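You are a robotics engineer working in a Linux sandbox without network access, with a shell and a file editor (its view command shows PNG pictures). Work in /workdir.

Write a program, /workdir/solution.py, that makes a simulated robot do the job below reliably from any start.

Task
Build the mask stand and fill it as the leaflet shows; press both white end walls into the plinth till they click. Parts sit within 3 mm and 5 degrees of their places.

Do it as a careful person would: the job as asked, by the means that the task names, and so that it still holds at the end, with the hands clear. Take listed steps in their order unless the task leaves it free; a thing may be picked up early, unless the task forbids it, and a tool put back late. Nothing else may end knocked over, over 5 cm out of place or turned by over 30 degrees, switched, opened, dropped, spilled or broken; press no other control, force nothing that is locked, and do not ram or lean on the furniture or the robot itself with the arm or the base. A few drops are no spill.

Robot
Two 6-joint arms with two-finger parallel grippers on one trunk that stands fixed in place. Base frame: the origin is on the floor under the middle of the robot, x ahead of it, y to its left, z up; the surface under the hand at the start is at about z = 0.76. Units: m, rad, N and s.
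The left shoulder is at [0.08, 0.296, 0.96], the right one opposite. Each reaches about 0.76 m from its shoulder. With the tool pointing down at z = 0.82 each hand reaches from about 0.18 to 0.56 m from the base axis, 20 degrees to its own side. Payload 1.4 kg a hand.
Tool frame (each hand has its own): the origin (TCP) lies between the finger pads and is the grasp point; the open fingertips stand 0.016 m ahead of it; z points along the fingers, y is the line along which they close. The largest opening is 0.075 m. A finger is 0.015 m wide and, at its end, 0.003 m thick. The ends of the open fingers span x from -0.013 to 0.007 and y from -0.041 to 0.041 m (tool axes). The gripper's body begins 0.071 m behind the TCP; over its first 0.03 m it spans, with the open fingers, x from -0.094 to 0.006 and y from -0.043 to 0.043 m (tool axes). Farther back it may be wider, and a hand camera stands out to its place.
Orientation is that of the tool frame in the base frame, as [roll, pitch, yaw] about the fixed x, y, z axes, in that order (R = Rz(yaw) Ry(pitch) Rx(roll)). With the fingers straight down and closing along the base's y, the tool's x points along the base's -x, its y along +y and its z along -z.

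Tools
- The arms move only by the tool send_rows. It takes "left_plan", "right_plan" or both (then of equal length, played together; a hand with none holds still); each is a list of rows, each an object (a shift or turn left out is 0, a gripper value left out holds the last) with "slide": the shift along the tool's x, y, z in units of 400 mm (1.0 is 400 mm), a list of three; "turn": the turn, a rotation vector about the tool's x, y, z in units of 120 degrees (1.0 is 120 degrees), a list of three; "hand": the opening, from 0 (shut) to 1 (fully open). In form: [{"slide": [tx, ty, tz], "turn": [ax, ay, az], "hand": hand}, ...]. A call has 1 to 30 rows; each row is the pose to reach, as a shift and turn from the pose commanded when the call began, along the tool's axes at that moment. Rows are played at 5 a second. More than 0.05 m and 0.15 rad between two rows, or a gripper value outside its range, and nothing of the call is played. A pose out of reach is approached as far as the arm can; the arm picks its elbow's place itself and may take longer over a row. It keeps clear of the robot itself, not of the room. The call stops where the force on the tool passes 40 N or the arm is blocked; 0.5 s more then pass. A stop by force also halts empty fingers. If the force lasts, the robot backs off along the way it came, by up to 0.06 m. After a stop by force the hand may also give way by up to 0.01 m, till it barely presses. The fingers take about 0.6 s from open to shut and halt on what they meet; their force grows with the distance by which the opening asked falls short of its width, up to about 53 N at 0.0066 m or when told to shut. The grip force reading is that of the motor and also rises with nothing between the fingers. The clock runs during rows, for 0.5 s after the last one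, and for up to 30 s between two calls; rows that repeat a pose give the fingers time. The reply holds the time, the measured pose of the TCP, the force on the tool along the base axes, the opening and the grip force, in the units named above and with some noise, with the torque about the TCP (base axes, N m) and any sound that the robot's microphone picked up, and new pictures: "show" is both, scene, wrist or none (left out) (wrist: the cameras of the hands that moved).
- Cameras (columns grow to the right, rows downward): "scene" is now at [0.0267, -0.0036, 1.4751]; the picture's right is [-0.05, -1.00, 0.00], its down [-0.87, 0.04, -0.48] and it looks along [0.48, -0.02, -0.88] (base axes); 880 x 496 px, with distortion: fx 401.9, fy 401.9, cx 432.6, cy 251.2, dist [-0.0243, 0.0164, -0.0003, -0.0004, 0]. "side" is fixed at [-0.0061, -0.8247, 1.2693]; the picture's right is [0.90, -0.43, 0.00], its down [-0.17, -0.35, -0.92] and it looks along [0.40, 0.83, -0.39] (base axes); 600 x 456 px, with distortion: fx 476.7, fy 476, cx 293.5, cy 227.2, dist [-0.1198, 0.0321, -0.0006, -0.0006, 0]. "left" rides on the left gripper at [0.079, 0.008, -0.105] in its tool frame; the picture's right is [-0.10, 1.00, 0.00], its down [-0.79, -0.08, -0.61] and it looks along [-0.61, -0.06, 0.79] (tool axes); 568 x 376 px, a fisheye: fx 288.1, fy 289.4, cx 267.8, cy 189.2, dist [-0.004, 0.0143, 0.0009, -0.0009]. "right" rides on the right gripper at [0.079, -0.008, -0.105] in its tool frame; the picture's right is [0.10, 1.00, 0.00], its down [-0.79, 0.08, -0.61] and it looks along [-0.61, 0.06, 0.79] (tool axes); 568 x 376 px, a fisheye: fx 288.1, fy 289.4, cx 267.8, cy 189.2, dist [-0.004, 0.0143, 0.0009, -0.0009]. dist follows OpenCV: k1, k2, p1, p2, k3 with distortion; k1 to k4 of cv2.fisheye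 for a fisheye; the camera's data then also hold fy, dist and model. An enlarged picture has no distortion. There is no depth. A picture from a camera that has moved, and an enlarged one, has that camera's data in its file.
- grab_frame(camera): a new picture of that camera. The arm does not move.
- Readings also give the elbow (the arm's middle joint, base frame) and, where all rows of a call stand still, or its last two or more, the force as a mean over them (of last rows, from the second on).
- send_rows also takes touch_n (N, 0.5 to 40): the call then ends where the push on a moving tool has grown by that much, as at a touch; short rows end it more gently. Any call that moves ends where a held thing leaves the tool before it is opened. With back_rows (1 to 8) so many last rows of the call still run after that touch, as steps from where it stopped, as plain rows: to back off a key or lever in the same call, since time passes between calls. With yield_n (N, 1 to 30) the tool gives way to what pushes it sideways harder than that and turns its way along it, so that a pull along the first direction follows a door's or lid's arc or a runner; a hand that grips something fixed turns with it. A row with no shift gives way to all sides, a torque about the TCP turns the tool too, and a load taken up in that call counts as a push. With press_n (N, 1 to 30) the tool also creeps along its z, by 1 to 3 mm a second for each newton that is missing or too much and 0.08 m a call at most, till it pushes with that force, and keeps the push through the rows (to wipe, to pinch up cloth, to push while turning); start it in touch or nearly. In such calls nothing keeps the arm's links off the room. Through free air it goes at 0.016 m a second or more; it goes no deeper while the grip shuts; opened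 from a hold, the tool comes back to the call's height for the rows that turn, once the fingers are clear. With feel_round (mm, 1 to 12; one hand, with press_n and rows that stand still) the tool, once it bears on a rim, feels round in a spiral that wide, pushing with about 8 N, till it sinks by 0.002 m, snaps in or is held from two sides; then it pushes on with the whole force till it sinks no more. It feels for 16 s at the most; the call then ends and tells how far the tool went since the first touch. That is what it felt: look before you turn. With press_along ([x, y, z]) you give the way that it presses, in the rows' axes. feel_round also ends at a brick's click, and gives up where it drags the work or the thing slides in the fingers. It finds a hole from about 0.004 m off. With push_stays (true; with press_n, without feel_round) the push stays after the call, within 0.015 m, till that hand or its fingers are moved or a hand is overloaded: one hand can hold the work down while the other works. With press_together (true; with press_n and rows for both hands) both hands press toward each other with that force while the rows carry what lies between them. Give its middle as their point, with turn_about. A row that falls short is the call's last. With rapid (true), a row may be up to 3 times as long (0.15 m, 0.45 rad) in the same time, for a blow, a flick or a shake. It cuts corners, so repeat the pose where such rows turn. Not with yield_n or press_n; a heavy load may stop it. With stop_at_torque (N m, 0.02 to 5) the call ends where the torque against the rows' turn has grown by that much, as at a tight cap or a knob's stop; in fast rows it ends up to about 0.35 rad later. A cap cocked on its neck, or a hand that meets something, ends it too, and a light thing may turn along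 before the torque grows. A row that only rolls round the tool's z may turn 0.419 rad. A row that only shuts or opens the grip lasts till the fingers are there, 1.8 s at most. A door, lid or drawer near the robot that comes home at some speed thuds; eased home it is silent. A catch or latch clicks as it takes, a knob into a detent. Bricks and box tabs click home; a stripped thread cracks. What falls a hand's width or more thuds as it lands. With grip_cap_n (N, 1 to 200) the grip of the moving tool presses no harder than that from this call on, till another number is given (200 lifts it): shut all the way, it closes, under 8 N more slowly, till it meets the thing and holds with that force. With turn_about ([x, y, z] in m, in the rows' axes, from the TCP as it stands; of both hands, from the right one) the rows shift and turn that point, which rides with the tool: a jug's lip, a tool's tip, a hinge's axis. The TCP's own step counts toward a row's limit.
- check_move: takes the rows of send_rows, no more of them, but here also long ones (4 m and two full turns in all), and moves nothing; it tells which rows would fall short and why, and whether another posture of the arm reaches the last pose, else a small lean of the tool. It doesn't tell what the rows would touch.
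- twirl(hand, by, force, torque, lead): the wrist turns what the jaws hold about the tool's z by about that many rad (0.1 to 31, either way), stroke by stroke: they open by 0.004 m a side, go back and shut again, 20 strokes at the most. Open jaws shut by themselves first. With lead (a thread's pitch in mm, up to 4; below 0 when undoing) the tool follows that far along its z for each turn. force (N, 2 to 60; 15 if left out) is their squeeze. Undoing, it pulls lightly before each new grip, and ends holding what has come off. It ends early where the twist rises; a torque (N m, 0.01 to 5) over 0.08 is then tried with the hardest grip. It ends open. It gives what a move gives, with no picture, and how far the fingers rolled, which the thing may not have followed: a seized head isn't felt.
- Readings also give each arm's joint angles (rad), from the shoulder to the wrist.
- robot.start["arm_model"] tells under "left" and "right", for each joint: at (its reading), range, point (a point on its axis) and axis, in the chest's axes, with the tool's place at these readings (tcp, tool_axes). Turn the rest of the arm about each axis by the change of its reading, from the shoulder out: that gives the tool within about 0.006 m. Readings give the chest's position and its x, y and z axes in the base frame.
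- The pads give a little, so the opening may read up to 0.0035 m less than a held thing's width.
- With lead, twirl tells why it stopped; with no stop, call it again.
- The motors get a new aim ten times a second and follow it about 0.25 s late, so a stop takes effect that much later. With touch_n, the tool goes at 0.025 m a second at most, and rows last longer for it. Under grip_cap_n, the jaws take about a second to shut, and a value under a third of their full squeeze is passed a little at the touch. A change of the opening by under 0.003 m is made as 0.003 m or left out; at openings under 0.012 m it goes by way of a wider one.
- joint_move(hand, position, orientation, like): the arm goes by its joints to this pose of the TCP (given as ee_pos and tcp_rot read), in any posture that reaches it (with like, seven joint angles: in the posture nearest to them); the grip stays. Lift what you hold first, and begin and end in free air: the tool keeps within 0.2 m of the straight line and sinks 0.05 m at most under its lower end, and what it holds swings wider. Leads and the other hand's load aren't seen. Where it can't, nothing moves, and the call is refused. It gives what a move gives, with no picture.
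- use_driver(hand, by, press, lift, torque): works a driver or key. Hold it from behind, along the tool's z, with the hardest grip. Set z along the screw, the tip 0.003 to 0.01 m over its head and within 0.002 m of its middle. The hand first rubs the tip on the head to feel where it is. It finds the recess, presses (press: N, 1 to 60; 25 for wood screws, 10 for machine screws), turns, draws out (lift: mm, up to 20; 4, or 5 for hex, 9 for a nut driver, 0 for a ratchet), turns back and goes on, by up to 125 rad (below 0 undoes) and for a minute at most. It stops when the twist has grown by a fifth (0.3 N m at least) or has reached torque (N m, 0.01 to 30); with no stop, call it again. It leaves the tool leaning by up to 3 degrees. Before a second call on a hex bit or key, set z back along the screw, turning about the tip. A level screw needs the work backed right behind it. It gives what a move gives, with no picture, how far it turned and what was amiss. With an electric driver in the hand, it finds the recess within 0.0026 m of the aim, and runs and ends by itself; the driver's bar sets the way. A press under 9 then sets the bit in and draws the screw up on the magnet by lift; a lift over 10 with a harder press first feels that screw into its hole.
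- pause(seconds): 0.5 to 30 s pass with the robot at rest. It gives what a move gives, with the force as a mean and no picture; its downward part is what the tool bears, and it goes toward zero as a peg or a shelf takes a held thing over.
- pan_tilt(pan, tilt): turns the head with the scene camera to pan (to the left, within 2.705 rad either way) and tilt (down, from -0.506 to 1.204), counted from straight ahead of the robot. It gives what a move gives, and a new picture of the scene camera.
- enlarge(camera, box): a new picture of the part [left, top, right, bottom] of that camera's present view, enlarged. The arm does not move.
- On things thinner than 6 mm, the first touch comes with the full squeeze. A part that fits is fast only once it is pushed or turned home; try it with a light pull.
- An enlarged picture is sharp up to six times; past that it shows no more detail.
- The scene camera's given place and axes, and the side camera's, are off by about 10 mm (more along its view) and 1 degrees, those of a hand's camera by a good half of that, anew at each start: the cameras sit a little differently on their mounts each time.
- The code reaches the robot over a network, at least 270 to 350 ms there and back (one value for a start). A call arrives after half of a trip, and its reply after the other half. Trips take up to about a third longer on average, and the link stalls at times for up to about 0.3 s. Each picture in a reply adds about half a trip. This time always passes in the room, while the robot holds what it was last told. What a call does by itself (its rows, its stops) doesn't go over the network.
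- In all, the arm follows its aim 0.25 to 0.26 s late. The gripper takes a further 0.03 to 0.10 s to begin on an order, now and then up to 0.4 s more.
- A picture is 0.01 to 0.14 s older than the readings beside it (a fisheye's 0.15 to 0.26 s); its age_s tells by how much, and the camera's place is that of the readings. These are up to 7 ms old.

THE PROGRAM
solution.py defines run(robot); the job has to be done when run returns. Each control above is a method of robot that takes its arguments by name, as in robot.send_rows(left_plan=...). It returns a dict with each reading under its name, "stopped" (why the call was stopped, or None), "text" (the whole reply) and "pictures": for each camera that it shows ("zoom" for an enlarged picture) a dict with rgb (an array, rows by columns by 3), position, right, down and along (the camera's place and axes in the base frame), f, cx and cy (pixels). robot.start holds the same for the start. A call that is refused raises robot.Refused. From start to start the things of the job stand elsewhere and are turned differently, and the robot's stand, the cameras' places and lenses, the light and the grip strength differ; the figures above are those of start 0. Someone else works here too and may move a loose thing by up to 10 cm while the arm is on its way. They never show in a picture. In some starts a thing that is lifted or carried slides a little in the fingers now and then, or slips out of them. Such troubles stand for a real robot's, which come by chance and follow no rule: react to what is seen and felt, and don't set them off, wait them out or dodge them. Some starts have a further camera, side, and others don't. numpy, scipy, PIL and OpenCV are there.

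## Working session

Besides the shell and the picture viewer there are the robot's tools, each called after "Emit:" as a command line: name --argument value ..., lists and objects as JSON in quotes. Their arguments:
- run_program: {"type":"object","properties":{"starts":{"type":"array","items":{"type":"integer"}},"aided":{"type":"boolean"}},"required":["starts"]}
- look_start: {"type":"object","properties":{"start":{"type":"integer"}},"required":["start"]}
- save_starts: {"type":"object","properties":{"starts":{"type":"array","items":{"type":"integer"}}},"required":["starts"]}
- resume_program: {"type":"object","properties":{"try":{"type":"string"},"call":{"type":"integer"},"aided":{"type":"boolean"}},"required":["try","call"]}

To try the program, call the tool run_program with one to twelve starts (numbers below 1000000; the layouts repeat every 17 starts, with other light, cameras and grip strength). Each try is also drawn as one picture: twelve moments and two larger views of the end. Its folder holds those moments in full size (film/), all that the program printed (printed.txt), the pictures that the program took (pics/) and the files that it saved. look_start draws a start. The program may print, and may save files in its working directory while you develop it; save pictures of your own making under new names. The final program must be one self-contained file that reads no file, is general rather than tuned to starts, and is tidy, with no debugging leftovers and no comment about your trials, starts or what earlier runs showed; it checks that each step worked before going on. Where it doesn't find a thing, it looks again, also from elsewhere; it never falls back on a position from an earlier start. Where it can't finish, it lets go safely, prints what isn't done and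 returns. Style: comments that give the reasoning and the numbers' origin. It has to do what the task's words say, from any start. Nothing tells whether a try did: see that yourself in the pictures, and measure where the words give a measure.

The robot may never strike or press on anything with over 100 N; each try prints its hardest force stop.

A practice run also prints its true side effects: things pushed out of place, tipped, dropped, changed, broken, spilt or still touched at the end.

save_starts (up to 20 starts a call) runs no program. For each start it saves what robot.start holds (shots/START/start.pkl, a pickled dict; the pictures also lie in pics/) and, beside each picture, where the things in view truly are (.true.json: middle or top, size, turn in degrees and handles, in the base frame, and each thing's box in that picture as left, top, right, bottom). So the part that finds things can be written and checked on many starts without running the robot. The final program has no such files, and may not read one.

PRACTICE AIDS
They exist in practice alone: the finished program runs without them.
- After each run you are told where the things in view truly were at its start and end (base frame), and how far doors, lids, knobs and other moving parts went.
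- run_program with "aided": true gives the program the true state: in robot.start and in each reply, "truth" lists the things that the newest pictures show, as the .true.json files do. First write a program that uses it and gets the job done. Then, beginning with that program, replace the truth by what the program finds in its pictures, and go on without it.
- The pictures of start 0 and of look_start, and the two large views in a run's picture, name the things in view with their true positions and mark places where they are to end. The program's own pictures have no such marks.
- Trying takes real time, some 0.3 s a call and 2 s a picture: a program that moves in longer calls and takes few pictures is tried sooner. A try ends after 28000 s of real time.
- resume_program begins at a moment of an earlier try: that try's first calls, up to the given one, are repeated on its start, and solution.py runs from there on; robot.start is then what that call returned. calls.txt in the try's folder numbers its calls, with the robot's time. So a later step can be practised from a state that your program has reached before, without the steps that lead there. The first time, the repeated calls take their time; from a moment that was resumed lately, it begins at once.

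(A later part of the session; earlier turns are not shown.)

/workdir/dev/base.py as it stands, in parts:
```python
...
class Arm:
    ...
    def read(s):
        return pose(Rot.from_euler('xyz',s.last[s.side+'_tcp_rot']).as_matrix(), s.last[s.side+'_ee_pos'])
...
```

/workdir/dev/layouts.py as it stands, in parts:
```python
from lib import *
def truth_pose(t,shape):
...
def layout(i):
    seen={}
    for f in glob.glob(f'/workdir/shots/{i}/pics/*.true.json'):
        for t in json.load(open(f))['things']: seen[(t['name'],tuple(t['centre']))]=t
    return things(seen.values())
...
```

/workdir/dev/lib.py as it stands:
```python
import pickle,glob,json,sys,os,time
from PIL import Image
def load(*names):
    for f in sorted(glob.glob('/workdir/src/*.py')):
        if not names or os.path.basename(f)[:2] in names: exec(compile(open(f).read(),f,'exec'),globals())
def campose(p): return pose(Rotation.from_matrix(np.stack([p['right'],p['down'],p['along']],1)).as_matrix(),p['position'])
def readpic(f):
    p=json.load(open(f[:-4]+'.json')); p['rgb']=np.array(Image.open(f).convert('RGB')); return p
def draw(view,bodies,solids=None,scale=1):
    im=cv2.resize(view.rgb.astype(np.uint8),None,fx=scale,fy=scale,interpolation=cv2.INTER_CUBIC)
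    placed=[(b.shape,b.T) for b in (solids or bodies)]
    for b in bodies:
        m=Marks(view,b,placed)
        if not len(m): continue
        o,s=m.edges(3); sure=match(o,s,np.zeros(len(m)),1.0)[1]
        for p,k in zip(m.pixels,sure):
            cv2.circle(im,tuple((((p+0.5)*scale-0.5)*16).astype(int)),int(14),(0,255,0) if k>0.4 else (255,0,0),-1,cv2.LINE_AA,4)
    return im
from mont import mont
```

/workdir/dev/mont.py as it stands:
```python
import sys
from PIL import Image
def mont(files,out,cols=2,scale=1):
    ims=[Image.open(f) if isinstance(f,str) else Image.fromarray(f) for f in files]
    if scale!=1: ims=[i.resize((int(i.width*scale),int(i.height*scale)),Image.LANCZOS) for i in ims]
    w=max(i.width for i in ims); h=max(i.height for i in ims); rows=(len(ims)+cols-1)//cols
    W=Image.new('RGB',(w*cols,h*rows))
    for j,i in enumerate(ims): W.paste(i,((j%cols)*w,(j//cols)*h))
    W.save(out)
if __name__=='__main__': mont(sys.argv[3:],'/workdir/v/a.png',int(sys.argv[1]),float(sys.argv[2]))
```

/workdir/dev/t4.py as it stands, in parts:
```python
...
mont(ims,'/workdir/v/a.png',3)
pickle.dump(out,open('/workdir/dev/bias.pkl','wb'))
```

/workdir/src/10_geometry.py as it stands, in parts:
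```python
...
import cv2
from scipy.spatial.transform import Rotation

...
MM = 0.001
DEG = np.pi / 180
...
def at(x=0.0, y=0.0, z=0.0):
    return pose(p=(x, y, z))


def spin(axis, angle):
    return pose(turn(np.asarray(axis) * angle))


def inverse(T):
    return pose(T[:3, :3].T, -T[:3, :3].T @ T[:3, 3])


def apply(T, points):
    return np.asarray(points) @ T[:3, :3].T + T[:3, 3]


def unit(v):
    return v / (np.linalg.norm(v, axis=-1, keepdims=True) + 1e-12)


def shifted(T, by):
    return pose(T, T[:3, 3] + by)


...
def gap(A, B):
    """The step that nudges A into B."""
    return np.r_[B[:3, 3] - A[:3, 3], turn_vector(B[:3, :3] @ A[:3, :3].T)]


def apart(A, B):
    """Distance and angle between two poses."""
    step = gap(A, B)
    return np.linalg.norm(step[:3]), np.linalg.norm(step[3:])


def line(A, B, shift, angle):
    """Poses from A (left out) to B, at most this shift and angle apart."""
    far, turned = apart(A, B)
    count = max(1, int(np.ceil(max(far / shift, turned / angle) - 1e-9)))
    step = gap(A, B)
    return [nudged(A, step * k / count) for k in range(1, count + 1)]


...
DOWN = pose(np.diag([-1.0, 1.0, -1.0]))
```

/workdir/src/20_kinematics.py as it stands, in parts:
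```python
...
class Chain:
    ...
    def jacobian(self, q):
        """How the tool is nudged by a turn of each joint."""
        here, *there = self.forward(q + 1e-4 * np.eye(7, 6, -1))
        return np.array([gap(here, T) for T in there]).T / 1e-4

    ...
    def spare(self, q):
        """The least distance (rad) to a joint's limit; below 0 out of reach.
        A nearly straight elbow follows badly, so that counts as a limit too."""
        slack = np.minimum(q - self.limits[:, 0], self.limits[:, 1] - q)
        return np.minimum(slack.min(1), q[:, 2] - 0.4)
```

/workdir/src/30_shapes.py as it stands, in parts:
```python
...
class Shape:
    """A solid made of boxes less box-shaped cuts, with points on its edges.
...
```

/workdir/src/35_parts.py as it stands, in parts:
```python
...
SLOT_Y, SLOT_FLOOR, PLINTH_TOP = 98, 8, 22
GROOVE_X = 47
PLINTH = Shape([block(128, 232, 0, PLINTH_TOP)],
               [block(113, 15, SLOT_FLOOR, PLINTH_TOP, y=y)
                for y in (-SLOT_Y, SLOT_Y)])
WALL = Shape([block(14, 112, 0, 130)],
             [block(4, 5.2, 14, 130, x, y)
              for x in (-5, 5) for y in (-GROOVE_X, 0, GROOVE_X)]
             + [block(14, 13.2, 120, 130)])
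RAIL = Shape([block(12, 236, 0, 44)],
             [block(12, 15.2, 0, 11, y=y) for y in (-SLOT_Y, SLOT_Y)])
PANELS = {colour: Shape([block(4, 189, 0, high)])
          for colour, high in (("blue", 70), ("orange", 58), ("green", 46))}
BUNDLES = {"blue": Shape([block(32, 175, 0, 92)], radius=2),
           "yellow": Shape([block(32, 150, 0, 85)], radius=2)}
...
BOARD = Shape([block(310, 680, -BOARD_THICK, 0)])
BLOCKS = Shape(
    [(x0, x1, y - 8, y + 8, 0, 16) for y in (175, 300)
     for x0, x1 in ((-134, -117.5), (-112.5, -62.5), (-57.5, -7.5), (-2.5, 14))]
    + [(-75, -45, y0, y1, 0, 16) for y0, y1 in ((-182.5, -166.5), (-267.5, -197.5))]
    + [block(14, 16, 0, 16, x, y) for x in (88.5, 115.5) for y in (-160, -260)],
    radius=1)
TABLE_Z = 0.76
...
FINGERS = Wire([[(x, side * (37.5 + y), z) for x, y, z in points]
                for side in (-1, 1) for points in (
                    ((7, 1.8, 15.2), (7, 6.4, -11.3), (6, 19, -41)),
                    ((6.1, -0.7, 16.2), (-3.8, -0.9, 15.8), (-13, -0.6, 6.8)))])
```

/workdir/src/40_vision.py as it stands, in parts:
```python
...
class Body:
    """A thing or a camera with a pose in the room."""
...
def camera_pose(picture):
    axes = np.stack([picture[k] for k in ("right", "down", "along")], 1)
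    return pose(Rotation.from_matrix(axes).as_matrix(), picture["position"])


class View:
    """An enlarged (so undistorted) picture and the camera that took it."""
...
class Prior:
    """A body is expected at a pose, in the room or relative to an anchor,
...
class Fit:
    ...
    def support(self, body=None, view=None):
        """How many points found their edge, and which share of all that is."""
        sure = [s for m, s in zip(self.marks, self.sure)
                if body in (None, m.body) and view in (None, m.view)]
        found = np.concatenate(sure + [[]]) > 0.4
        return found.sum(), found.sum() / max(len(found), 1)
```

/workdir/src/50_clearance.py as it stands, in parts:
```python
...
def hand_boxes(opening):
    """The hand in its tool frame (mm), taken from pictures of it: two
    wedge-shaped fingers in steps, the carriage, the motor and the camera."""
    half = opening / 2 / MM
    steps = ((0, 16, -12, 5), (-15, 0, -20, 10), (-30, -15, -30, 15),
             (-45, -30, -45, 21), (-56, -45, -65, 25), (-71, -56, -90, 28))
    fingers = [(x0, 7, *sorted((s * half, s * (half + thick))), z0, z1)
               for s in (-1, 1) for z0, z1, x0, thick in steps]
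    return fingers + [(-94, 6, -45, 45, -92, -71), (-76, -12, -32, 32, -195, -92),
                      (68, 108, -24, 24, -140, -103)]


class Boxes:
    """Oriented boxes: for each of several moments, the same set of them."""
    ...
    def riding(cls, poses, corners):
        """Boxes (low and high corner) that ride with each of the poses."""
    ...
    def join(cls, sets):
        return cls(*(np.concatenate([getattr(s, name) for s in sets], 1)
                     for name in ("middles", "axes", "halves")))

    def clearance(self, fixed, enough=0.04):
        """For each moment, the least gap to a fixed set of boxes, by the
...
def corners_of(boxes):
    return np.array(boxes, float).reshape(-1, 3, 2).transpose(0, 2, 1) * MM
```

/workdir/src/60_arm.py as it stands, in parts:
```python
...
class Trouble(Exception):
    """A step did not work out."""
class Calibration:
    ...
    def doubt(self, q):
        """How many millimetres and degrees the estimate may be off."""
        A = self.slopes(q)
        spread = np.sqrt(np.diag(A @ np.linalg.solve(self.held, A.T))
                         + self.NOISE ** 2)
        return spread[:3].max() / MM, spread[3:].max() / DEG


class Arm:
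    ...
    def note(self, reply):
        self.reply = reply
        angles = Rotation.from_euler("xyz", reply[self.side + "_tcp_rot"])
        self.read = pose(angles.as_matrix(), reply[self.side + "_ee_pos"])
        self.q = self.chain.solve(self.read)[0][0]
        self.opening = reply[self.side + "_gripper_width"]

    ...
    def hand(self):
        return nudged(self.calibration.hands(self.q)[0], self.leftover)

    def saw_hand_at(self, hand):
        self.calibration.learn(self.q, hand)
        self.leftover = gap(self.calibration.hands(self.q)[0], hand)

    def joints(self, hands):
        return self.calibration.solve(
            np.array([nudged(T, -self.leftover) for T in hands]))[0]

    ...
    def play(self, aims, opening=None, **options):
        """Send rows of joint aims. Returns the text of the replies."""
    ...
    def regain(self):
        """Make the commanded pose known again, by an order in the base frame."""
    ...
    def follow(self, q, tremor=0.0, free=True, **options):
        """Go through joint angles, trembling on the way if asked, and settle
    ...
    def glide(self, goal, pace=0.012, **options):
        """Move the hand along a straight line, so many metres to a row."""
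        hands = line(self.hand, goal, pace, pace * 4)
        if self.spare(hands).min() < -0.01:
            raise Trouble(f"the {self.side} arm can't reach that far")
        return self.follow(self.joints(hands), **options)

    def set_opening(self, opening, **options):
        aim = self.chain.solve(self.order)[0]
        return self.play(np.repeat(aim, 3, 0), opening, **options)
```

```bash
cd /workdir; sed -i 's/q\[:, 2\] - 0.4)/q[:, 2] - 0.45)/' src/20_kinematics.py
python3 - <<'E'
s=open('src/50_clearance.py').read()
s=s.replace('''    steps = ((0, 16, -12, 5), (-15, 0, -20, 10), (-30, -15, -30, 15),
             (-45, -30, -45, 21), (-56, -45, -65, 25), (-71, -56, -90, 28))''','''    steps = ((8, 16, -9, 3.5), (0, 8, -14, 5), (-12, 0, -20, 7), (-26, -12, -28, 13),
             (-41, -26, -42, 20), (-56, -41, -65, 25), (-71, -56, -90, 28))''')
open('src/50_clearance.py','w').write(s)
s=open('src/10_geometry.py').read()
s=s.replace("from scipy.spatial","from scipy.sparse.csgraph import shortest_path\nfrom scipy.spatial")
open('src/10_geometry.py','w').write(s)
s=open('src/35_parts.py').read()
s+='''# The leaflet leans back by 27 degrees on an easel; its origin is at its foot.
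LEAFLET = Shape([(0, 3, -210, 210, 0, 297)])
LEAFLET_LEAN = spin(Y, 27 * DEG)
'''
open('src/35_parts.py','w').write(s)
E
cat > src/65_route.py <<'E'


# ------------------------------------------------------------------ routes

ROUTE_MARGIN = 25 * MM  # fast moves stray by up to 10 mm
SWING = np.array([0.5, 0.5, 0.4, 0.25, 0.2, 0.12])  # tool's metres per rad


def plan_route(arm, goal, obstacles, opening):
    """Joint angles from where the arm is to a pose of its hand, clear of the
    obstacles: the shortest way through random postures, checked lazily."""
    ends = np.vstack([arm.q, arm.joints([goal])])

    def room(q):
        hands = arm.calibration.hands(q)
        boxes = [arm.boxes(hands, opening)]
        if arm.load:
            boxes.append(Boxes.riding(hands @ inverse(arm.grip),
                                      arm.load.shape.bounds))
        return Boxes.join(boxes).clearance(obstacles, ROUTE_MARGIN)

    def clear(q):
        # The ends may be close to things; from there on the gap has to grow.
        away = np.linalg.norm((q[:, None] - ends) * SWING, axis=2)
        needed = (end_room - 2 * MM + 0.2 * away).min(1)
        return room(q) >= np.minimum(needed, ROUTE_MARGIN)

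    def between(a, b):
        count = int(np.linalg.norm((b - a) * SWING) / 0.01) + 2
        return np.linspace(a, b, count)

    end_room = room(ends)
    rng = np.random.default_rng(0)
    nodes, checked = ends, {}
    for spread in (0, 0.05, 0.1, 0.15, 0.25):
        if spread:
            share = np.clip(rng.uniform(-0.3, 1.3, (150, 1)), 0, 1)
            more = (ends[0] + share * (ends[1] - ends[0])
                    + rng.normal(0, spread, (150, 6)) / np.maximum(SWING, 0.4))
            more = more[arm.chain.spare(more) > 0.05]
            nodes = np.vstack([nodes, more[clear(more)][:40]])
        # The extra 0.03 m for each leg favours ways with few corners.
        lengths = np.linalg.norm((nodes[:, None] - nodes) * SWING, axis=2) + 0.03
        for _ in range(150):
            for leg, good in checked.items():
                lengths[leg] *= good
            before = shortest_path(lengths, indices=0, return_predecessors=True)[1]
            way = [1]
            while way[0] > 0:
                way.insert(0, before[way[0]])
            if way[0] < 0:
                break
            for a, b in zip(way, way[1:]):
                if (a, b) not in checked:
                    checked[a, b] = clear(between(nodes[a], nodes[b])).all()
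                if not checked[a, b]:
                    break
            else:
                return nodes[way]
    raise Trouble(f"the {arm.side} arm finds no clear way")


def paced(corners, pace):
    """Rows along a route that speed up and slow down over each leg."""
    rows = []
    for a, b in zip(corners, corners[1:]):
        count = int(1.5 * np.linalg.norm((b - a) * SWING) / pace) + 1
        t = np.arange(1, count + 1)[:, None] / count
        rows.append(a + (b - a) * (3 - 2 * t) * t * t)
    return np.vstack(rows)
E
cat > src/70_bench.py <<'E'


# --------------------------------------------------------------- the bench

class Part(Body):
    """A part of the stand, with its place in the plinth's frame."""

    def __init__(self, name, shape, place=None, colour=None):
        super().__init__(name, shape)
        self.place, self.colour = place, colour
        self.doubt = STANDING


# How far (mm, degrees) a part may be from where it was last seen, along its
# own axes: standing on something, fixed in the stand, and in the fingers.
STANDING = ((2, 2, 0.4), (0.3, 0.8, 1))
GRIPPED = ((0.7, 2, 2), (2, 0.5, 0.5))


class Bench:
    """What is known of the things on the table, and the means to look."""

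    HAND_BOX = [120, 0, 420, 200]  # the fingers and all that lies ahead of them

    def __init__(self, robot):
        self.robot = robot
        self.arms = self.left, self.right = [Arm(robot, side)
                                             for side in ("left", "right")]
        self.lens = robot.start["pictures"]["scene"]
        self.head = Body("scene camera", T=camera_pose(self.lens))
        self.board, self.blocks = Part("board", BOARD), Part("blocks", BLOCKS)
        self.leaflet = Part("leaflet", LEAFLET)
        self.plinth = Part("plinth", PLINTH)
        top = PLINTH_TOP * MM
        self.walls = [Part(f"{side} wall", WALL,
                           at(0, y * MM, SLOT_FLOOR * MM) @ spin(Z, 90 * DEG))
                      for side, y in (("left", SLOT_Y), ("right", -SLOT_Y))]
        self.panels = [Part(f"{colour} panel", PANELS[colour], at(x * MM, 0, top))
                       for colour, x in (("blue", GROOVE_X), ("orange", 0),
                                         ("green", -GROOVE_X))]
        self.bundles = [Part(f"{colour} bundle", BUNDLES[colour], at(x * MM, 0, top))
                        for colour, x in (("yellow", -GROOVE_X / 2),
                                          ("blue", GROOVE_X / 2))]
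        self.rail = Part("header rail", RAIL, at(z=117 * MM))
        self.parts = self.walls + self.panels + self.bundles + [self.rail]

    @property
    def things(self):
        every = [self.board, self.blocks, self.plinth, self.leaflet] + self.parts
        return [thing for thing in every if thing.T is not None]

    def other(self, arm):
        return self.left if arm is self.right else self.right

    def obstacles(self, arm, but=()):
        """All that an arm has to keep clear of."""
        sets = [Boxes.riding(thing.T, thing.shape.boxes if thing is self.blocks
                             else thing.shape.bounds)
                for thing in self.things
                if thing is not arm.load and thing not in but]
        # The table and the robot's mast; and whatever is piled up beside the
        # board, taken to be 160 mm high on its left and 40 mm on its right.
        sets.append(Boxes.riding(at(), corners_of(
            [(150, 1500, -1500, 1500, 700, TABLE_Z / MM), (-60, 90, -70, 70, 0, 1600)])))
        if self.board.T is not None:
            sets.append(Boxes.riding(self.board.T, corners_of(
                [(-250, 500, 430, 900, -10, 150), (100, 500, -900, -370, -10, 20)])))
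        other = self.other(arm)
        return Boxes.join(sets + [other.boxes(other.hand, other.opening)])

    def travel(self, arm, goal, opening=None):
        """Take the hand to a pose by a clear way."""
        if arm.adrift:
            arm.regain()
        arm.leftover = np.zeros(6)
        route = plan_route(arm, goal, self.obstacles(arm),
                           max(arm.opening, opening or 0))
        arm.follow(paced(route, 0.03 if arm.load else 0.045), opening=opening)

    def park(self, arm):
        """Put the arm out of the way and out of the scene camera's view."""
        side = 1 if arm is self.left else -1
        home = (at(0.27, side * 0.47, 1.03) @ spin(Z, side * 35 * DEG)
                @ spin(Y, -15 * DEG) @ DOWN)
        if apart(arm.hand, home)[0] > 0.05:
            self.travel(arm, home)

    def hand_view(self, arm, box=HAND_BOX):
        reply = self.robot.enlarge(camera=arm.side, box=box)
        arm.camera.T = arm.hand @ arm.mount
        view = View(reply["pictures"]["zoom"], arm.camera)
        view.blockers = Boxes.riding(arm.hand, corners_of(hand_boxes(arm.opening)[:-1]))
        return view

    def head_view(self, points, margin=12):
        """The scene camera's picture of some points, enlarged to fit."""
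        local = apply(inverse(self.head.T), points)
        lens = self.lens
        pixels = lens["f"] * local[:, :2] / local[:, 2:] + [lens["cx"], lens["cy"]]
        size = np.array(lens["rgb"].shape[1::-1])
        span = np.ptp(pixels, axis=0) + 2 * margin
        half = size * np.clip(max(span / size), 1 / 6, 1) / 2
        middle = np.clip((pixels.max(0) + pixels.min(0)) / 2, half, size - half)
        box = np.r_[middle - half, middle + half].round().astype(int).tolist()
        reply = self.robot.enlarge(camera="scene", box=box)
        view = View(reply["pictures"]["zoom"], self.head)
        view.blockers = Boxes.join([a.boxes(a.hand, a.opening) for a in self.arms])
        return view

    def calibrate_mount(self, arm, view):
        """Find where the camera sits on the hand, from the open fingers."""
        camera = Body("camera", T=arm.mount)
        fingers = Body("fingers", FINGERS, np.eye(4))
        view.camera, blockers, view.blockers = camera, view.blockers, None
        fit = Fit([view], [fingers], [], [camera],
                  [Prior(camera, arm.mount, (4, 4, 6), 0.6)], tries=200)
        view.camera, view.blockers = arm.camera, blockers
        if fit.support()[1] > 0.6:
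            arm.mount = camera.T
            arm.camera.T = arm.hand @ arm.mount
        return fit.support()[1]

    def locate_hand(self, arm, view):
        """Fit the hand's camera to the things whose poses are known."""
        known = [thing for thing in self.things if thing is not arm.load]
        guess, best = arm.camera.T, (-1, 0, None)
        mm, deg = arm.calibration.doubt(arm.q)
        for widen, tries in ((1.3, 40 if deg < 1 else 200), (3, 200)):
            arm.camera.T = guess
            Fit([view], known, self.things, [arm.camera],
                [Prior(arm.camera, guess, widen * mm, widen * deg)], tries)
            fit = Fit([view], known, self.things, [arm.camera],
                      [Prior(arm.camera, arm.camera.T, 2, 0.5)], 16)
            best = max(best, (*fit.support()[::-1], arm.camera.T), key=lambda b: b[0])
            if best[0] > 0.55:
                break
        share, count, arm.camera.T = best
        return share > 0.4 and count > 40

    def look(self, arm, focus=(), overhead=None):
        """Look with the hand's camera, and with the scene camera at the
        points given; update the hand, its load and the things in focus."""
        views = [self.hand_view(arm)]
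        if not self.locate_hand(arm, views[0]):
            arm.camera.T = arm.hand @ arm.mount
        free = [arm.camera] + list(focus)
        priors = [Prior(arm.camera, arm.camera.T, 2, 0.5)]
        priors += [Prior(thing, thing.T, *thing.doubt) for thing in focus]
        if arm.load:
            held = inverse(arm.grip @ arm.mount)
            arm.load.T = arm.camera.T @ held
            free.append(arm.load)
            priors.append(Prior(arm.load, held, *GRIPPED, anchor=arm.camera))
        if overhead is not None:
            views.append(self.head_view(overhead))
            free.append(self.head)
            priors.append(Prior(self.head, self.head.T, 0.5, 0.05))
        fit = Fit(views, self.things, self.things, free, priors)
        arm.saw_hand_at(arm.camera.T @ inverse(arm.mount))
        if arm.load:
            arm.grip = inverse(arm.load.T) @ arm.hand
        return fit
E
cat > src/80_grips.py <<'E'


# ------------------------------------------------------------------- grips

REACH_MARGIN = 0.07  # rad; the sag and the tremor need about half of it


def grip_choices(shape, leans=(0,)):
    """Ways to take a standing part by its faces from above: the hand's pose
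    in the part's frame when it closes and when it holds, and how awkward
    each is. The hand may slant within the part's plane; a part that is free
    to rock also lets it lean across, and then swings into line."""
    closing, holding, costs = [], [], []
    end = int(shape.high[1] / MM) - 15
    for y in range(-(end // 15) * 15, end + 1, 15):
        for depth in (4, 12, 22, 35):
            if depth > shape.size[2] / MM - 20:
                continue
            point = at(0, y * MM, shape.high[2] - depth * MM)
            for slant in range(-70, 71, 10):
                for side in (-90, 90):
                    turned = spin(X, slant * DEG) @ spin(Z, side * DEG) @ DOWN
                    for lean in leans:
                        closing.append(point @ spin(Y, lean * DEG) @ turned)
                        holding.append(point @ turned)
                        costs.append((slant / 45) ** 2 + (y / 60) ** 2
                                     + ((depth - 18) / 25) ** 2 + (lean / 20) ** 2)
    return np.array(closing), np.array(holding), np.array(costs)


def awkwardness(arm, hands, opening, obstacles, least_gap=1.5 * MM):
    """A cost for each pose of the hand, which grows as it nears the arm's
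    limits or an obstacle, and is infinite where it comes too near."""
    spare = arm.spare(hands)
    cost = np.full(len(hands), np.inf)
    can = np.flatnonzero(spare > REACH_MARGIN)
    for some in np.array_split(can, len(can) // 200 + 1):
        if len(some):
            room = arm.boxes(hands[some], opening).clearance(obstacles, 0.02)
            cost[some] = np.where(room > least_gap, 0.05 / spare[some]
                                  + 4 * MM / np.maximum(room, least_gap), np.inf)
    return cost


def way_out(arm, hand, opening, obstacles, far=0.05):
    """A pose from which the fingers can come in straight, and to which they
    can leave: back along the tool, straight up, or something in between."""
    ends = [shifted(hand, far * unit(up * Z - (1 - up) * hand[:3, 2]))
            for up in (0, 0.35, 0.7, 1)]
    costs = [awkwardness(arm, np.array(line(hand, end, 0.01, 1)), opening,
                         obstacles, -1).sum() for end in ends]
    return ends[np.argmin(costs)]
E
cat > dev/shim.py <<'E'
"""Development harness: recorder, checkpoints, overlays."""
import sys; sys.path.insert(0,'/workdir/dev')
import lib; lib.load()
from lib import *
import layouts
np.set_printoptions(precision=2,suppress=True,linewidth=200)
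class Rec:
    def __init__(s,robot,n=0): s._r=robot; s.start=robot.start; s.Refused=robot.Refused; s.n=n; s.last=robot.start; s.truth=None
    def __getattr__(s,name):
        if name.startswith('_'): raise AttributeError(name)
        def f(**kw):
            s.n+=1; r=getattr(s._r,name)(**kw); s.last=r
            if r.get('truth'): s.truth=r['truth']
            for l in r['text'].split('\n'):
                if any(w in l.lower() for w in('sound','click','thud','stopped','slid','heard')): print(f'  [{s.n}] {l[:200]}')
            return r
        return f
class P(pickle.Pickler):
    def persistent_id(s,o): return 'robot' if isinstance(o,Rec) else None
def save(bench,name):
    with open(f'cp_{name}.pkl','wb') as f: P(f).dump((bench,bench.robot.n))
    print('checkpoint',name,'call',bench.robot.n)
def restore(path,rec):
    class U(pickle.Unpickler):
        def persistent_load(s,i): return rec
    b,n=U(open(path,'rb')).load()
    if rec is not None: rec.n=n
    return b
def fmt(g): return '[%s | %s]'%(' '.join('%.1f'%x for x in g[:3]/MM),' '.join('%.1f'%x for x in g[3:]/DEG))
def overlay(fit,name):
    ims=[]
    for v in dict.fromkeys(m.view for m in fit.marks):
        im=np.ascontiguousarray(v.rgb.astype(np.uint8))
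        for m,s in zip(fit.marks,fit.sure):
            if m.view is v:
                for p,k in zip(m.pixels,s): cv2.circle(im,tuple((p*16).astype(int)),13,(0,255,0) if k>.4 else (255,0,0),-1,cv2.LINE_AA,4)
        ims.append(im)
    if ims:
        h=max(i.shape[0] for i in ims); Image.fromarray(np.hstack([np.pad(i,((0,h-i.shape[0]),(0,0),(0,0))) for i in ims])).save(name+'.jpg',quality=88)
_look=Bench.look
def look(self,arm,*a,**k):
    before=arm.hand; g0=arm.grip; t=time.process_time(); fit=_look(self,arm,*a,**k); n=self.robot.n
    overlay(fit,'o%03d'%n)
    sup=' '.join('%s:%d/%.2f'%(b.name.replace(' ','')[:7],*fit.support(b)) for b in fit.free if b.shape is not None)
    extra=''
    if arm.load and fit.H is not None:
        i=6*fit.free.index(arm.load); extra=' grip'+fmt(gap(g0,arm.grip))+' sd'+fmt(np.sqrt(np.diag(np.linalg.inv(fit.H)))[i:i+6])
    print(f'  [{n}] look {arm.side[0]} d{fmt(gap(before,arm.hand))} all:%d/%.2f'%fit.support(),sup,extra,'%.1fs'%(time.process_time()-t))
    return fit
Bench.look=look
def from_truth(b,start):
    L=layouts.layout(start%17)
    b.board.T=b.blocks.T=L['board']; b.plinth.T=L['plinth']; b.walls[0].T=L['wall 1']; b.walls[1].T=L['wall 2']; b.rail.T=L['rail']
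    for p in b.panels+b.bundles: p.T=L[p.name]
    b.leaflet.T=L['board']@at(.235,0,-.0105)@LEAFLET_LEAN
def start_no(): return int(os.getcwd().split('start')[-1].split('_')[0])
E
sed -i 's/^from lib import \*/from lib import */' dev/layouts.py
cat > solution.py <<'E'
import sys; sys.path.insert(0,'/workdir/dev')
from shim import *
def run(robot):
    robot=Rec(robot); b=Bench(robot); from_truth(b,start_no())
    for a in b.arms: b.park(a)
    v=b.head_view(apply(b.board.T,[[-.16,-.36,0],[-.16,.36,0],[.3,.4,.1],[.3,-.4,0]]))
    known=[t for t in b.things if t is not b.leaflet]
    Fit([v],known,b.things,[b.head],[Prior(b.head,b.head.T,10,1)],200); f=Fit([v],b.things,b.things,[b.head,b.leaflet],[Prior(b.head,b.head.T,2,.3),Prior(b.leaflet,b.leaflet.T,20,3)],200); overlay(f,'head'); print(f.support(),fmt(gap(b.board.T,b.leaflet.T)))
    for a,y in ((b.left,.08),(b.right,-.1)):
        H=shifted(b.plinth.T@spin(Y,-25*DEG)@DOWN,[-.08,y,.19]); b.travel(a,H,.075)
        v=b.hand_view(a); m=a.mount; print('mount',b.calibrate_mount(a,v),fmt(gap(m,a.mount)))
        b.look(a,[b.plinth])
        if a is b.left: b.park(a)
    a=b.right; w=b.walls[1]
    G=at(0,0,.130-.025)@spin(X,0*DEG)
    Gs=[G@spin(X,t*DEG)@spin(Z,s*90*DEG)@DOWN for t in range(-40,41,10) for s in(1,-1)]
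    goal=b.plinth.T@w.place
    if goal[:3,0]@w.T[:3,0]<0: w.T=w.T@spin(Z,np.pi)
    c=awkwardness(a,w.T@np.array(Gs),.04,b.obstacles(a,[w]))+awkwardness(a,at(z=.04)@goal@np.array(Gs),.04,b.obstacles(a,[w]))+np.array([(t/45)**2 for t in range(-40,41,10) for s in(1,-1)]); print(c)
    G=Gs[np.argmin(c)]
    b.travel(a,way_out(a,w.T@G,.04,b.obstacles(a,[w]),.06),.04)
    b.look(a,[w]); a.glide(w.T@G); b.look(a,[w]); print('err',fmt(gap(a.hand,w.T@G)),a.sag*1e3)
    a.glide(w.T@G); print('err',fmt(gap(a.hand,w.T@G)))
    a.set_opening(0); a.note(robot.pause(seconds=.5)); print('opening',a.opening,a.reply['right_grip_force'])
    b.look(a,[w]); a.load,a.grip=w,inverse(w.T)@a.hand; print('grip',fmt(gap(G,a.grip)))
    a.glide(shifted(a.hand,Z*.035),.006,tremor=1.5); b.look(a)
    pts=lambda:apply(b.plinth.T@w.place,[[-.02,-.07,0],[.02,.07,.16],[.06,-.07,0]])
    b.travel(a,at(z=.04)@goal@a.grip)
    b.look(a,[b.plinth],pts())
    for i in range(3):
        T=at(z=.018)@b.plinth.T@w.place
        a.glide(T@a.grip); b.look(a,[b.plinth],pts()); print('err',fmt(gap(w.T,at(z=.018)@b.plinth.T@w.place)),a.sag*1e3)
    save(b,'hover')
    p0=b.plinth.T; goal=p0@w.place
    for z in (.012,.008,.004,0,-.004):
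        a.glide(at(z=z)@goal@a.grip,.002,tremor=1.5,free=False); print(z,'err',fmt(gap(goal,w.T)),a.reply['right_contact_force'])
    b.look(a,[b.plinth],pts()); print('rel',fmt(gap(b.plinth.T@w.place,w.T)),'plinth',fmt(gap(p0,b.plinth.T)))
    save(b,'in')
    q0=a.q.copy(); J=a.chain.jacobian(q0); out=[]
    for F in (5,10,15,20,25,30,35):
        aim=q0+J.T@np.r_[0,0,-F,0,0,0]/a.STIFFNESS
        try: a.play([aim]*4)
        except Trouble as e: print(e); break
        print(F,'err',fmt(gap(goal,w.T)),a.reply['right_mean force'],a.reply['right_ft_torque'],(aim-a.q)*1e3,J.T@np.r_[a.reply['right_mean force'],a.reply['right_ft_torque']])
    a.follow([a.q],free=False)
    b.look(a,[b.plinth],pts()); print('rel',fmt(gap(b.plinth.T@w.place,w.T)),'plinth',fmt(gap(p0,b.plinth.T)))
    a.set_opening(.04); a.load=None
    a.glide(way_out(a,a.hand,.04,b.obstacles(a,[w]),.06)); b.look(a,[b.plinth,w],pts()); print('rel',fmt(gap(b.plinth.T@w.place,w.T)))
    save(b,'wall')
E
python3 -c "
import sys; sys.path.insert(0,'dev')
from shim import *
class R: 
    start=pickle.load(open('shots/6/start.pkl','rb')); Refused=Exception
b=Bench(R()); from_truth(b,6); t=time.time()
for a,s in zip(b.arms,(1,-1)):
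    print(plan_route(a,at(0.27,s*.47,1.03)@spin(Z,s*35*DEG)@spin(Y,-15*DEG)@DOWN,b.obstacles(a),.075),time.time()-t)
print(plan_route(a,at(0.405,-.295,.93)@spin(Y,-15*DEG)@DOWN,b.obstacles(a),.075),time.time()-t)
"
```

```text
[[ 0.25  0.19  1.56  1.37  1.57  0.25]
 [-0.68 -0.06  1.67  1.27  1.55 -0.07]] 0.018575191497802734
[[-0.42  0.1   1.67  1.37  1.58 -0.41]
 [-0.68 -0.06  1.67  1.27  1.55 -0.07]] 0.026761293411254883
[[-0.42  0.1   1.67  1.37  1.58 -0.41]
 [-0.11  0.2   1.71  1.02  1.39  0.01]
 [ 0.01  0.22  1.77  0.89  1.57  0.01]] 0.08811116218566895
```

Emit:
run_program --starts '[6]'

```text
start 6: the program ran to its end; ended at 133 s after 59 calls; force stops 0; side effects: none; picture: runs/010_start6/film.png
truly, at the start (base frame, m): green panel middle [0.35, 0.217, 0.794], turned -90.0 degrees; orange panel middle [0.405, 0.217, 0.8], turned -90.0 degrees; blue panel middle [0.46, 0.217, 0.806], turned -90.0 degrees; yellow mask bundle middle [0.527, 0.175, 0.813], turned 85.0 degrees; blue mask bundle middle [0.587, 0.215, 0.817], turned -90.0 degrees; header rail middle [0.553, -0.051, 0.793], turned -86.0 degrees; grooved end wall middle [0.405, -0.21, 0.836], turned -90.0 degrees; grooved end wall middle [0.405, -0.295, 0.836], turned -90.0 degrees; mask stand plinth middle [0.425, -0.03, 0.782], turned -90.0 degrees; wet wipe pack middle [0.384, 0.488, 0.785], turned -40.0 degrees; grey parts board middle [0.465, -0.02, 0.773], turned -90.0 degrees; travel wipe sachet middle [0.403, 0.538, 0.815], turned -78.0 degrees; wet wipe pack middle [0.552, 0.509, 0.836], turned -7.0 degrees; kitchen scale tare button middle [0.604, -0.555, 0.779], slid to -0.0 (shut 0.0, open 0.002); wet wipe pack middle [0.464, 0.559, 0.785], turned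 -37.0 degrees
truly, at the end (base frame, m): green panel middle [0.35, 0.217, 0.794], turned -90.0 degrees; orange panel middle [0.405, 0.217, 0.8], turned -90.0 degrees; blue panel middle [0.46, 0.217, 0.806], turned -90.0 degrees; yellow mask bundle middle [0.527, 0.175, 0.813], turned 85.0 degrees; blue mask bundle middle [0.587, 0.215, 0.817], turned -90.0 degrees; header rail middle [0.553, -0.051, 0.793], turned -86.0 degrees; grooved end wall middle [0.405, -0.21, 0.836], turned -90.0 degrees; grooved end wall middle [0.425, -0.128, 0.844], turned -90.0 degrees; mask stand plinth middle [0.425, -0.03, 0.782], turned -90.0 degrees; grey parts board middle [0.465, -0.02, 0.773], turned -90.0 degrees; travel wipe sachet middle [0.403, 0.538, 0.815], turned -78.0 degrees; wet wipe pack middle [0.384, 0.488, 0.785], turned -40.0 degrees; wet wipe pack middle [0.464, 0.559, 0.785], turned -37.0 degrees; travel wipe sachet middle [0.333, 0.666, 0.766], turned -126.0 degrees; wet wipe pack middle [0.552, 0.509, 0.836], turned -7.0 degrees; travel wipe sachet middle [0.353, 0.697, 0.778], turned -114.0 degrees
truly, parts that move: kitchen scale tare button slides from 0 (shut) to 2 (open) mm: -0 at the start, -0 to -0 on the way, -0 at the end
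91  grip[0.0 0.1 0.1 | -0.0 0.0 0.0] sd[0.1 0.1 0.2 | 0.0 0.1 0.0] 0.6s
err [1.6 0.7 1.8 | 0.1 -0.1 -0.2] [-1.61 -7.03 -8.4   4.   -3.08  0.58]
  [38] look r d[-0.2 -0.2 -0.1 | -0.0 0.0 0.0] all:1773/0.91 plinth:319/1.00 rightwa:482/0.90  grip[0.1 -0.1 -0.3 | 0.1 -0.1 0.1] sd[0.1 0.1 0.1 | 0.0 0.1 0.0] 0.6s
err [-0.8 -0.7 -2.7 | 0.0 0.0 0.2] [-1.76 -5.84 -4.7   2.78 -1.65  0.03]
checkpoint hover call 38
0.012 err [-0.7 0.7 11.6 | -0.0 0.1 -0.0] [0.4, 0.2, -0.9]
0.008 err [-0.2 -0.4 8.2 | 0.1 -0.1 0.1] [0.9, 0.3, -1.6]
0.004 err [-0.4 0.0 4.4 | 0.2 0.0 -0.0] [-1.4, 0.6, -0.7]
0 err [0.5 -0.2 1.8 | 0.1 -0.1 -0.0] [-2.2, -0.7, -1.9]
-0.004 err [0.6 -0.4 1.7 | 0.2 -0.1 0.1] [-1.6, -0.6, 1.9]
  [45] look r d[-0.0 0.3 0.5 | -0.0 -0.0 -0.0] all:1672/0.91 plinth:315/0.98 rightwa:416/0.91  grip[-0.1 0.1 -0.1 | 0.2 -0.0 -0.0] sd[0.2 0.1 0.1 | 0.0 0.1 0.0] 0.6s
rel [1.3 0.0 1.1 | 0.4 -1.1 0.1] plinth [-0.2 -0.3 0.7 | -0.3 0.7 -0.1]
checkpoint in call 45
5 err [0.8 -0.3 2.0 | 0.1 -0.3 0.1] [-0.97, -0.31, 4.73] [-0.02, 0.01, -0.05] [ 0.38 22.37 15.81 -8.36  2.2   0.86] [-0.   -1.72 -0.78  0.33 -0.01  0.03]
10 err [0.4 -0.4 1.5 | -0.0 -0.2 0.1] [-1.97, -0.7, 8.63] [-0.01, -0.02, 0.01] [ -0.72  43.87  32.6  -17.57   2.34   0.21] [ 0.08 -3.16 -1.41  0.61 -0.04 -0.04]
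15 err [0.3 -0.8 1.0 | -0.1 0.0 0.2] [-2.71, -0.86, 13.89] [0.02, -0.03, -0.05] [ -0.57  63.56  51.84 -28.16   3.16   2.77] [ 0.09 -5.14 -2.43  0.84 -0.1   0.01]
  [49] heard: snap
20 err [-0.1 -0.8 -0.2 | -0.0 0.1 0.2] [-0.17, -0.3, 19.61] [0.04, 0.29, 0.02] [  0.66  86.31  63.4  -31.95   7.35   4.53] [-0.06 -7.25 -4.24  0.58 -0.18 -0.05]
25 err [-1.3 -0.8 -0.8 | -0.0 0.3 0.2] [0.33, -0.3, 24.28] [0.08, 0.23, 0.04] [  0.19 110.21  75.44 -39.08   9.77   4.51] [-0.13 -9.15 -5.53  0.47 -0.18 -0.07]
30 err [-3.1 -2.3 -3.3 | -0.1 0.5 0.2] [2.57, 0.25, 29.82] [0.14, 0.33, -0.01] [  2.36 135.66  77.56 -38.62  12.78   7.11] [ -0.35 -11.39  -7.43   0.05  -0.21  -0.01]
35 err [-4.4 -2.7 -6.7 | -0.3 0.9 0.2] [1.44, -0.24, 32.85] [0.22, 0.2, 0.0] [  0.89 150.97  91.76 -44.46  12.58   5.9 ] [ -0.33 -12.6   -7.92   0.25  -0.25  -0.03]
  [55] look r d[0.2 -0.2 -0.5 | 0.0 0.0 -0.0] all:1668/0.91 plinth:355/0.98 rightwa:374/0.90  grip[-0.0 0.1 0.0 | -0.4 -0.2 0.1] sd[0.2 0.1 0.2 | 0.0 0.1 0.1] 0.5s
rel [0.6 -0.1 1.0 | 0.1 0.3 0.1] plinth [0.6 -0.5 -0.0 | 0.1 -0.1 -0.1]
  [59] look r d[0.8 -0.3 -0.1 | -0.1 0.1 -0.1] all:1898/0.90 plinth:363/0.97 rightwa:551/0.90  0.6s
rel [0.6 -0.1 1.0 | -0.3 0.4 0.1]
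checkpoint wall call 59
```

```bash
cd /workdir/runs/010_start6; head -22 printed.txt; python3 ../../dev/mont.py 1 1 head.jpg o038.jpg o059.jpg; ls
```

```text
(np.int64(1625), np.float64(0.8534663865546218)) [243.9 16.2 -6.7 | 0.8 27.3 -0.7]
mount 0.9358974358974359 [0.5 2.0 8.3 | -0.6 1.3 0.2]
  [9] look l d[-0.9 3.7 0.3 | 2.5 -0.4 -2.2] all:1058/0.90 plinth:266/0.97  0.7s
mount 0.925 [-5.0 -4.2 4.5 | -0.2 0.7 0.0]
  [15] look r d[-5.0 4.0 5.8 | 3.5 -2.5 -4.3] all:1119/0.89 plinth:283/0.99  0.7s
[ inf 1.31  inf 0.96  inf 0.73  inf 0.66  inf 0.98  inf  inf  inf  inf  inf  inf  inf  inf]
  [17] look r d[2.3 0.9 0.3 | -0.1 -0.2 0.2] all:822/0.91 rightwa:197/0.82  0.4s
  [19] look r d[-0.9 -0.2 0.4 | 0.1 0.1 -0.0] all:793/0.94 rightwa:389/0.93  0.4s
err [1.1 0.5 0.5 | -0.1 0.1 0.2] [-0.33 -2.25 -2.37  0.29 -1.67  0.24]
err [1.4 -0.1 0.5 | 0.1 -0.1 -0.1]
opening 0.0138 58.7
  [23] look r d[-0.0 -0.5 -0.3 | 0.0 -0.0 0.0] all:669/0.87 rightwa:225/0.80  0.3s
grip [-0.2 1.3 -0.9 | 0.2 0.4 0.2]
  [25] look r d[0.5 -0.2 -0.2 | 0.1 0.0 0.1] all:753/0.88 rightwa:236/0.84  grip[0.1 -0.1 -0.1 | 0.0 -0.0 0.1] sd[0.2 0.1 0.2 | 0.1 0.1 0.1] 0.3s
  [29] look r d[0.5 -0.5 -1.6 | -0.1 -0.2 -0.3] all:1833/0.90 plinth:328/0.98 rightwa:492/0.88  grip[-0.1 -0.0 0.2 | -0.1 -0.1 -0.1] sd[0.1 0.1 0.2 | 0.0 0.1 0.0] 0.6s
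  [32] look r d[-0.4 0.9 0.2 | -0.0 0.2 0.1] all:1742/0.90 plinth:268/0.99 rightwa:510/0.89  grip[-0.1 0.1 0.3 | -0.1 -0.1 -0.1] sd[0.1 0.1 0.2 | 0.0 0.1 0.0] 0.5s
err [-0.4 -1.0 1.0 | -0.0 -0.1 -0.2] [-1.14 -5.55 -6.74  5.03 -2.24 -0.78]
  [35] look r d[-0.2 0.3 -0.1 | 0.0 -0.1 0.1] all:1720/0.91 plinth:270/0.99 rightwa:487/0.91  grip[0.0 0.1 0.1 | -0.0 0.0 0.0] sd[0.1 0.1 0.2 | 0.0 0.1 0.0] 0.6s
err [1.6 0.7 1.8 | 0.1 -0.1 -0.2] [-1.61 -7.03 -8.4   4.   -3.08  0.58]
  [38] look r d[-0.2 -0.2 -0.1 | -0.0 0.0 0.0] all:1773/0.91 plinth:319/1.00 rightwa:482/0.90  grip[0.1 -0.1 -0.3 | 0.1 -0.1 0.1] sd[0.1 0.1 0.1 | 0.0 0.1 0.0] 0.6s
err [-0.8 -0.7 -2.7 | 0.0 0.0 0.2] [-1.76 -5.84 -4.7   2.78 -1.65  0.03]
checkpoint hover call 38
calls.txt
cp_hover.pkl
cp_in.pkl
cp_wall.pkl
film
film.png
head.jpg
o009.jpg
o015.jpg
o017.jpg
o019.jpg
o023.jpg
o025.jpg
o029.jpg
o032.jpg
o035.jpg
o038.jpg
o045.jpg
o055.jpg
o059.jpg
pics
printed.txt
solution.py
```

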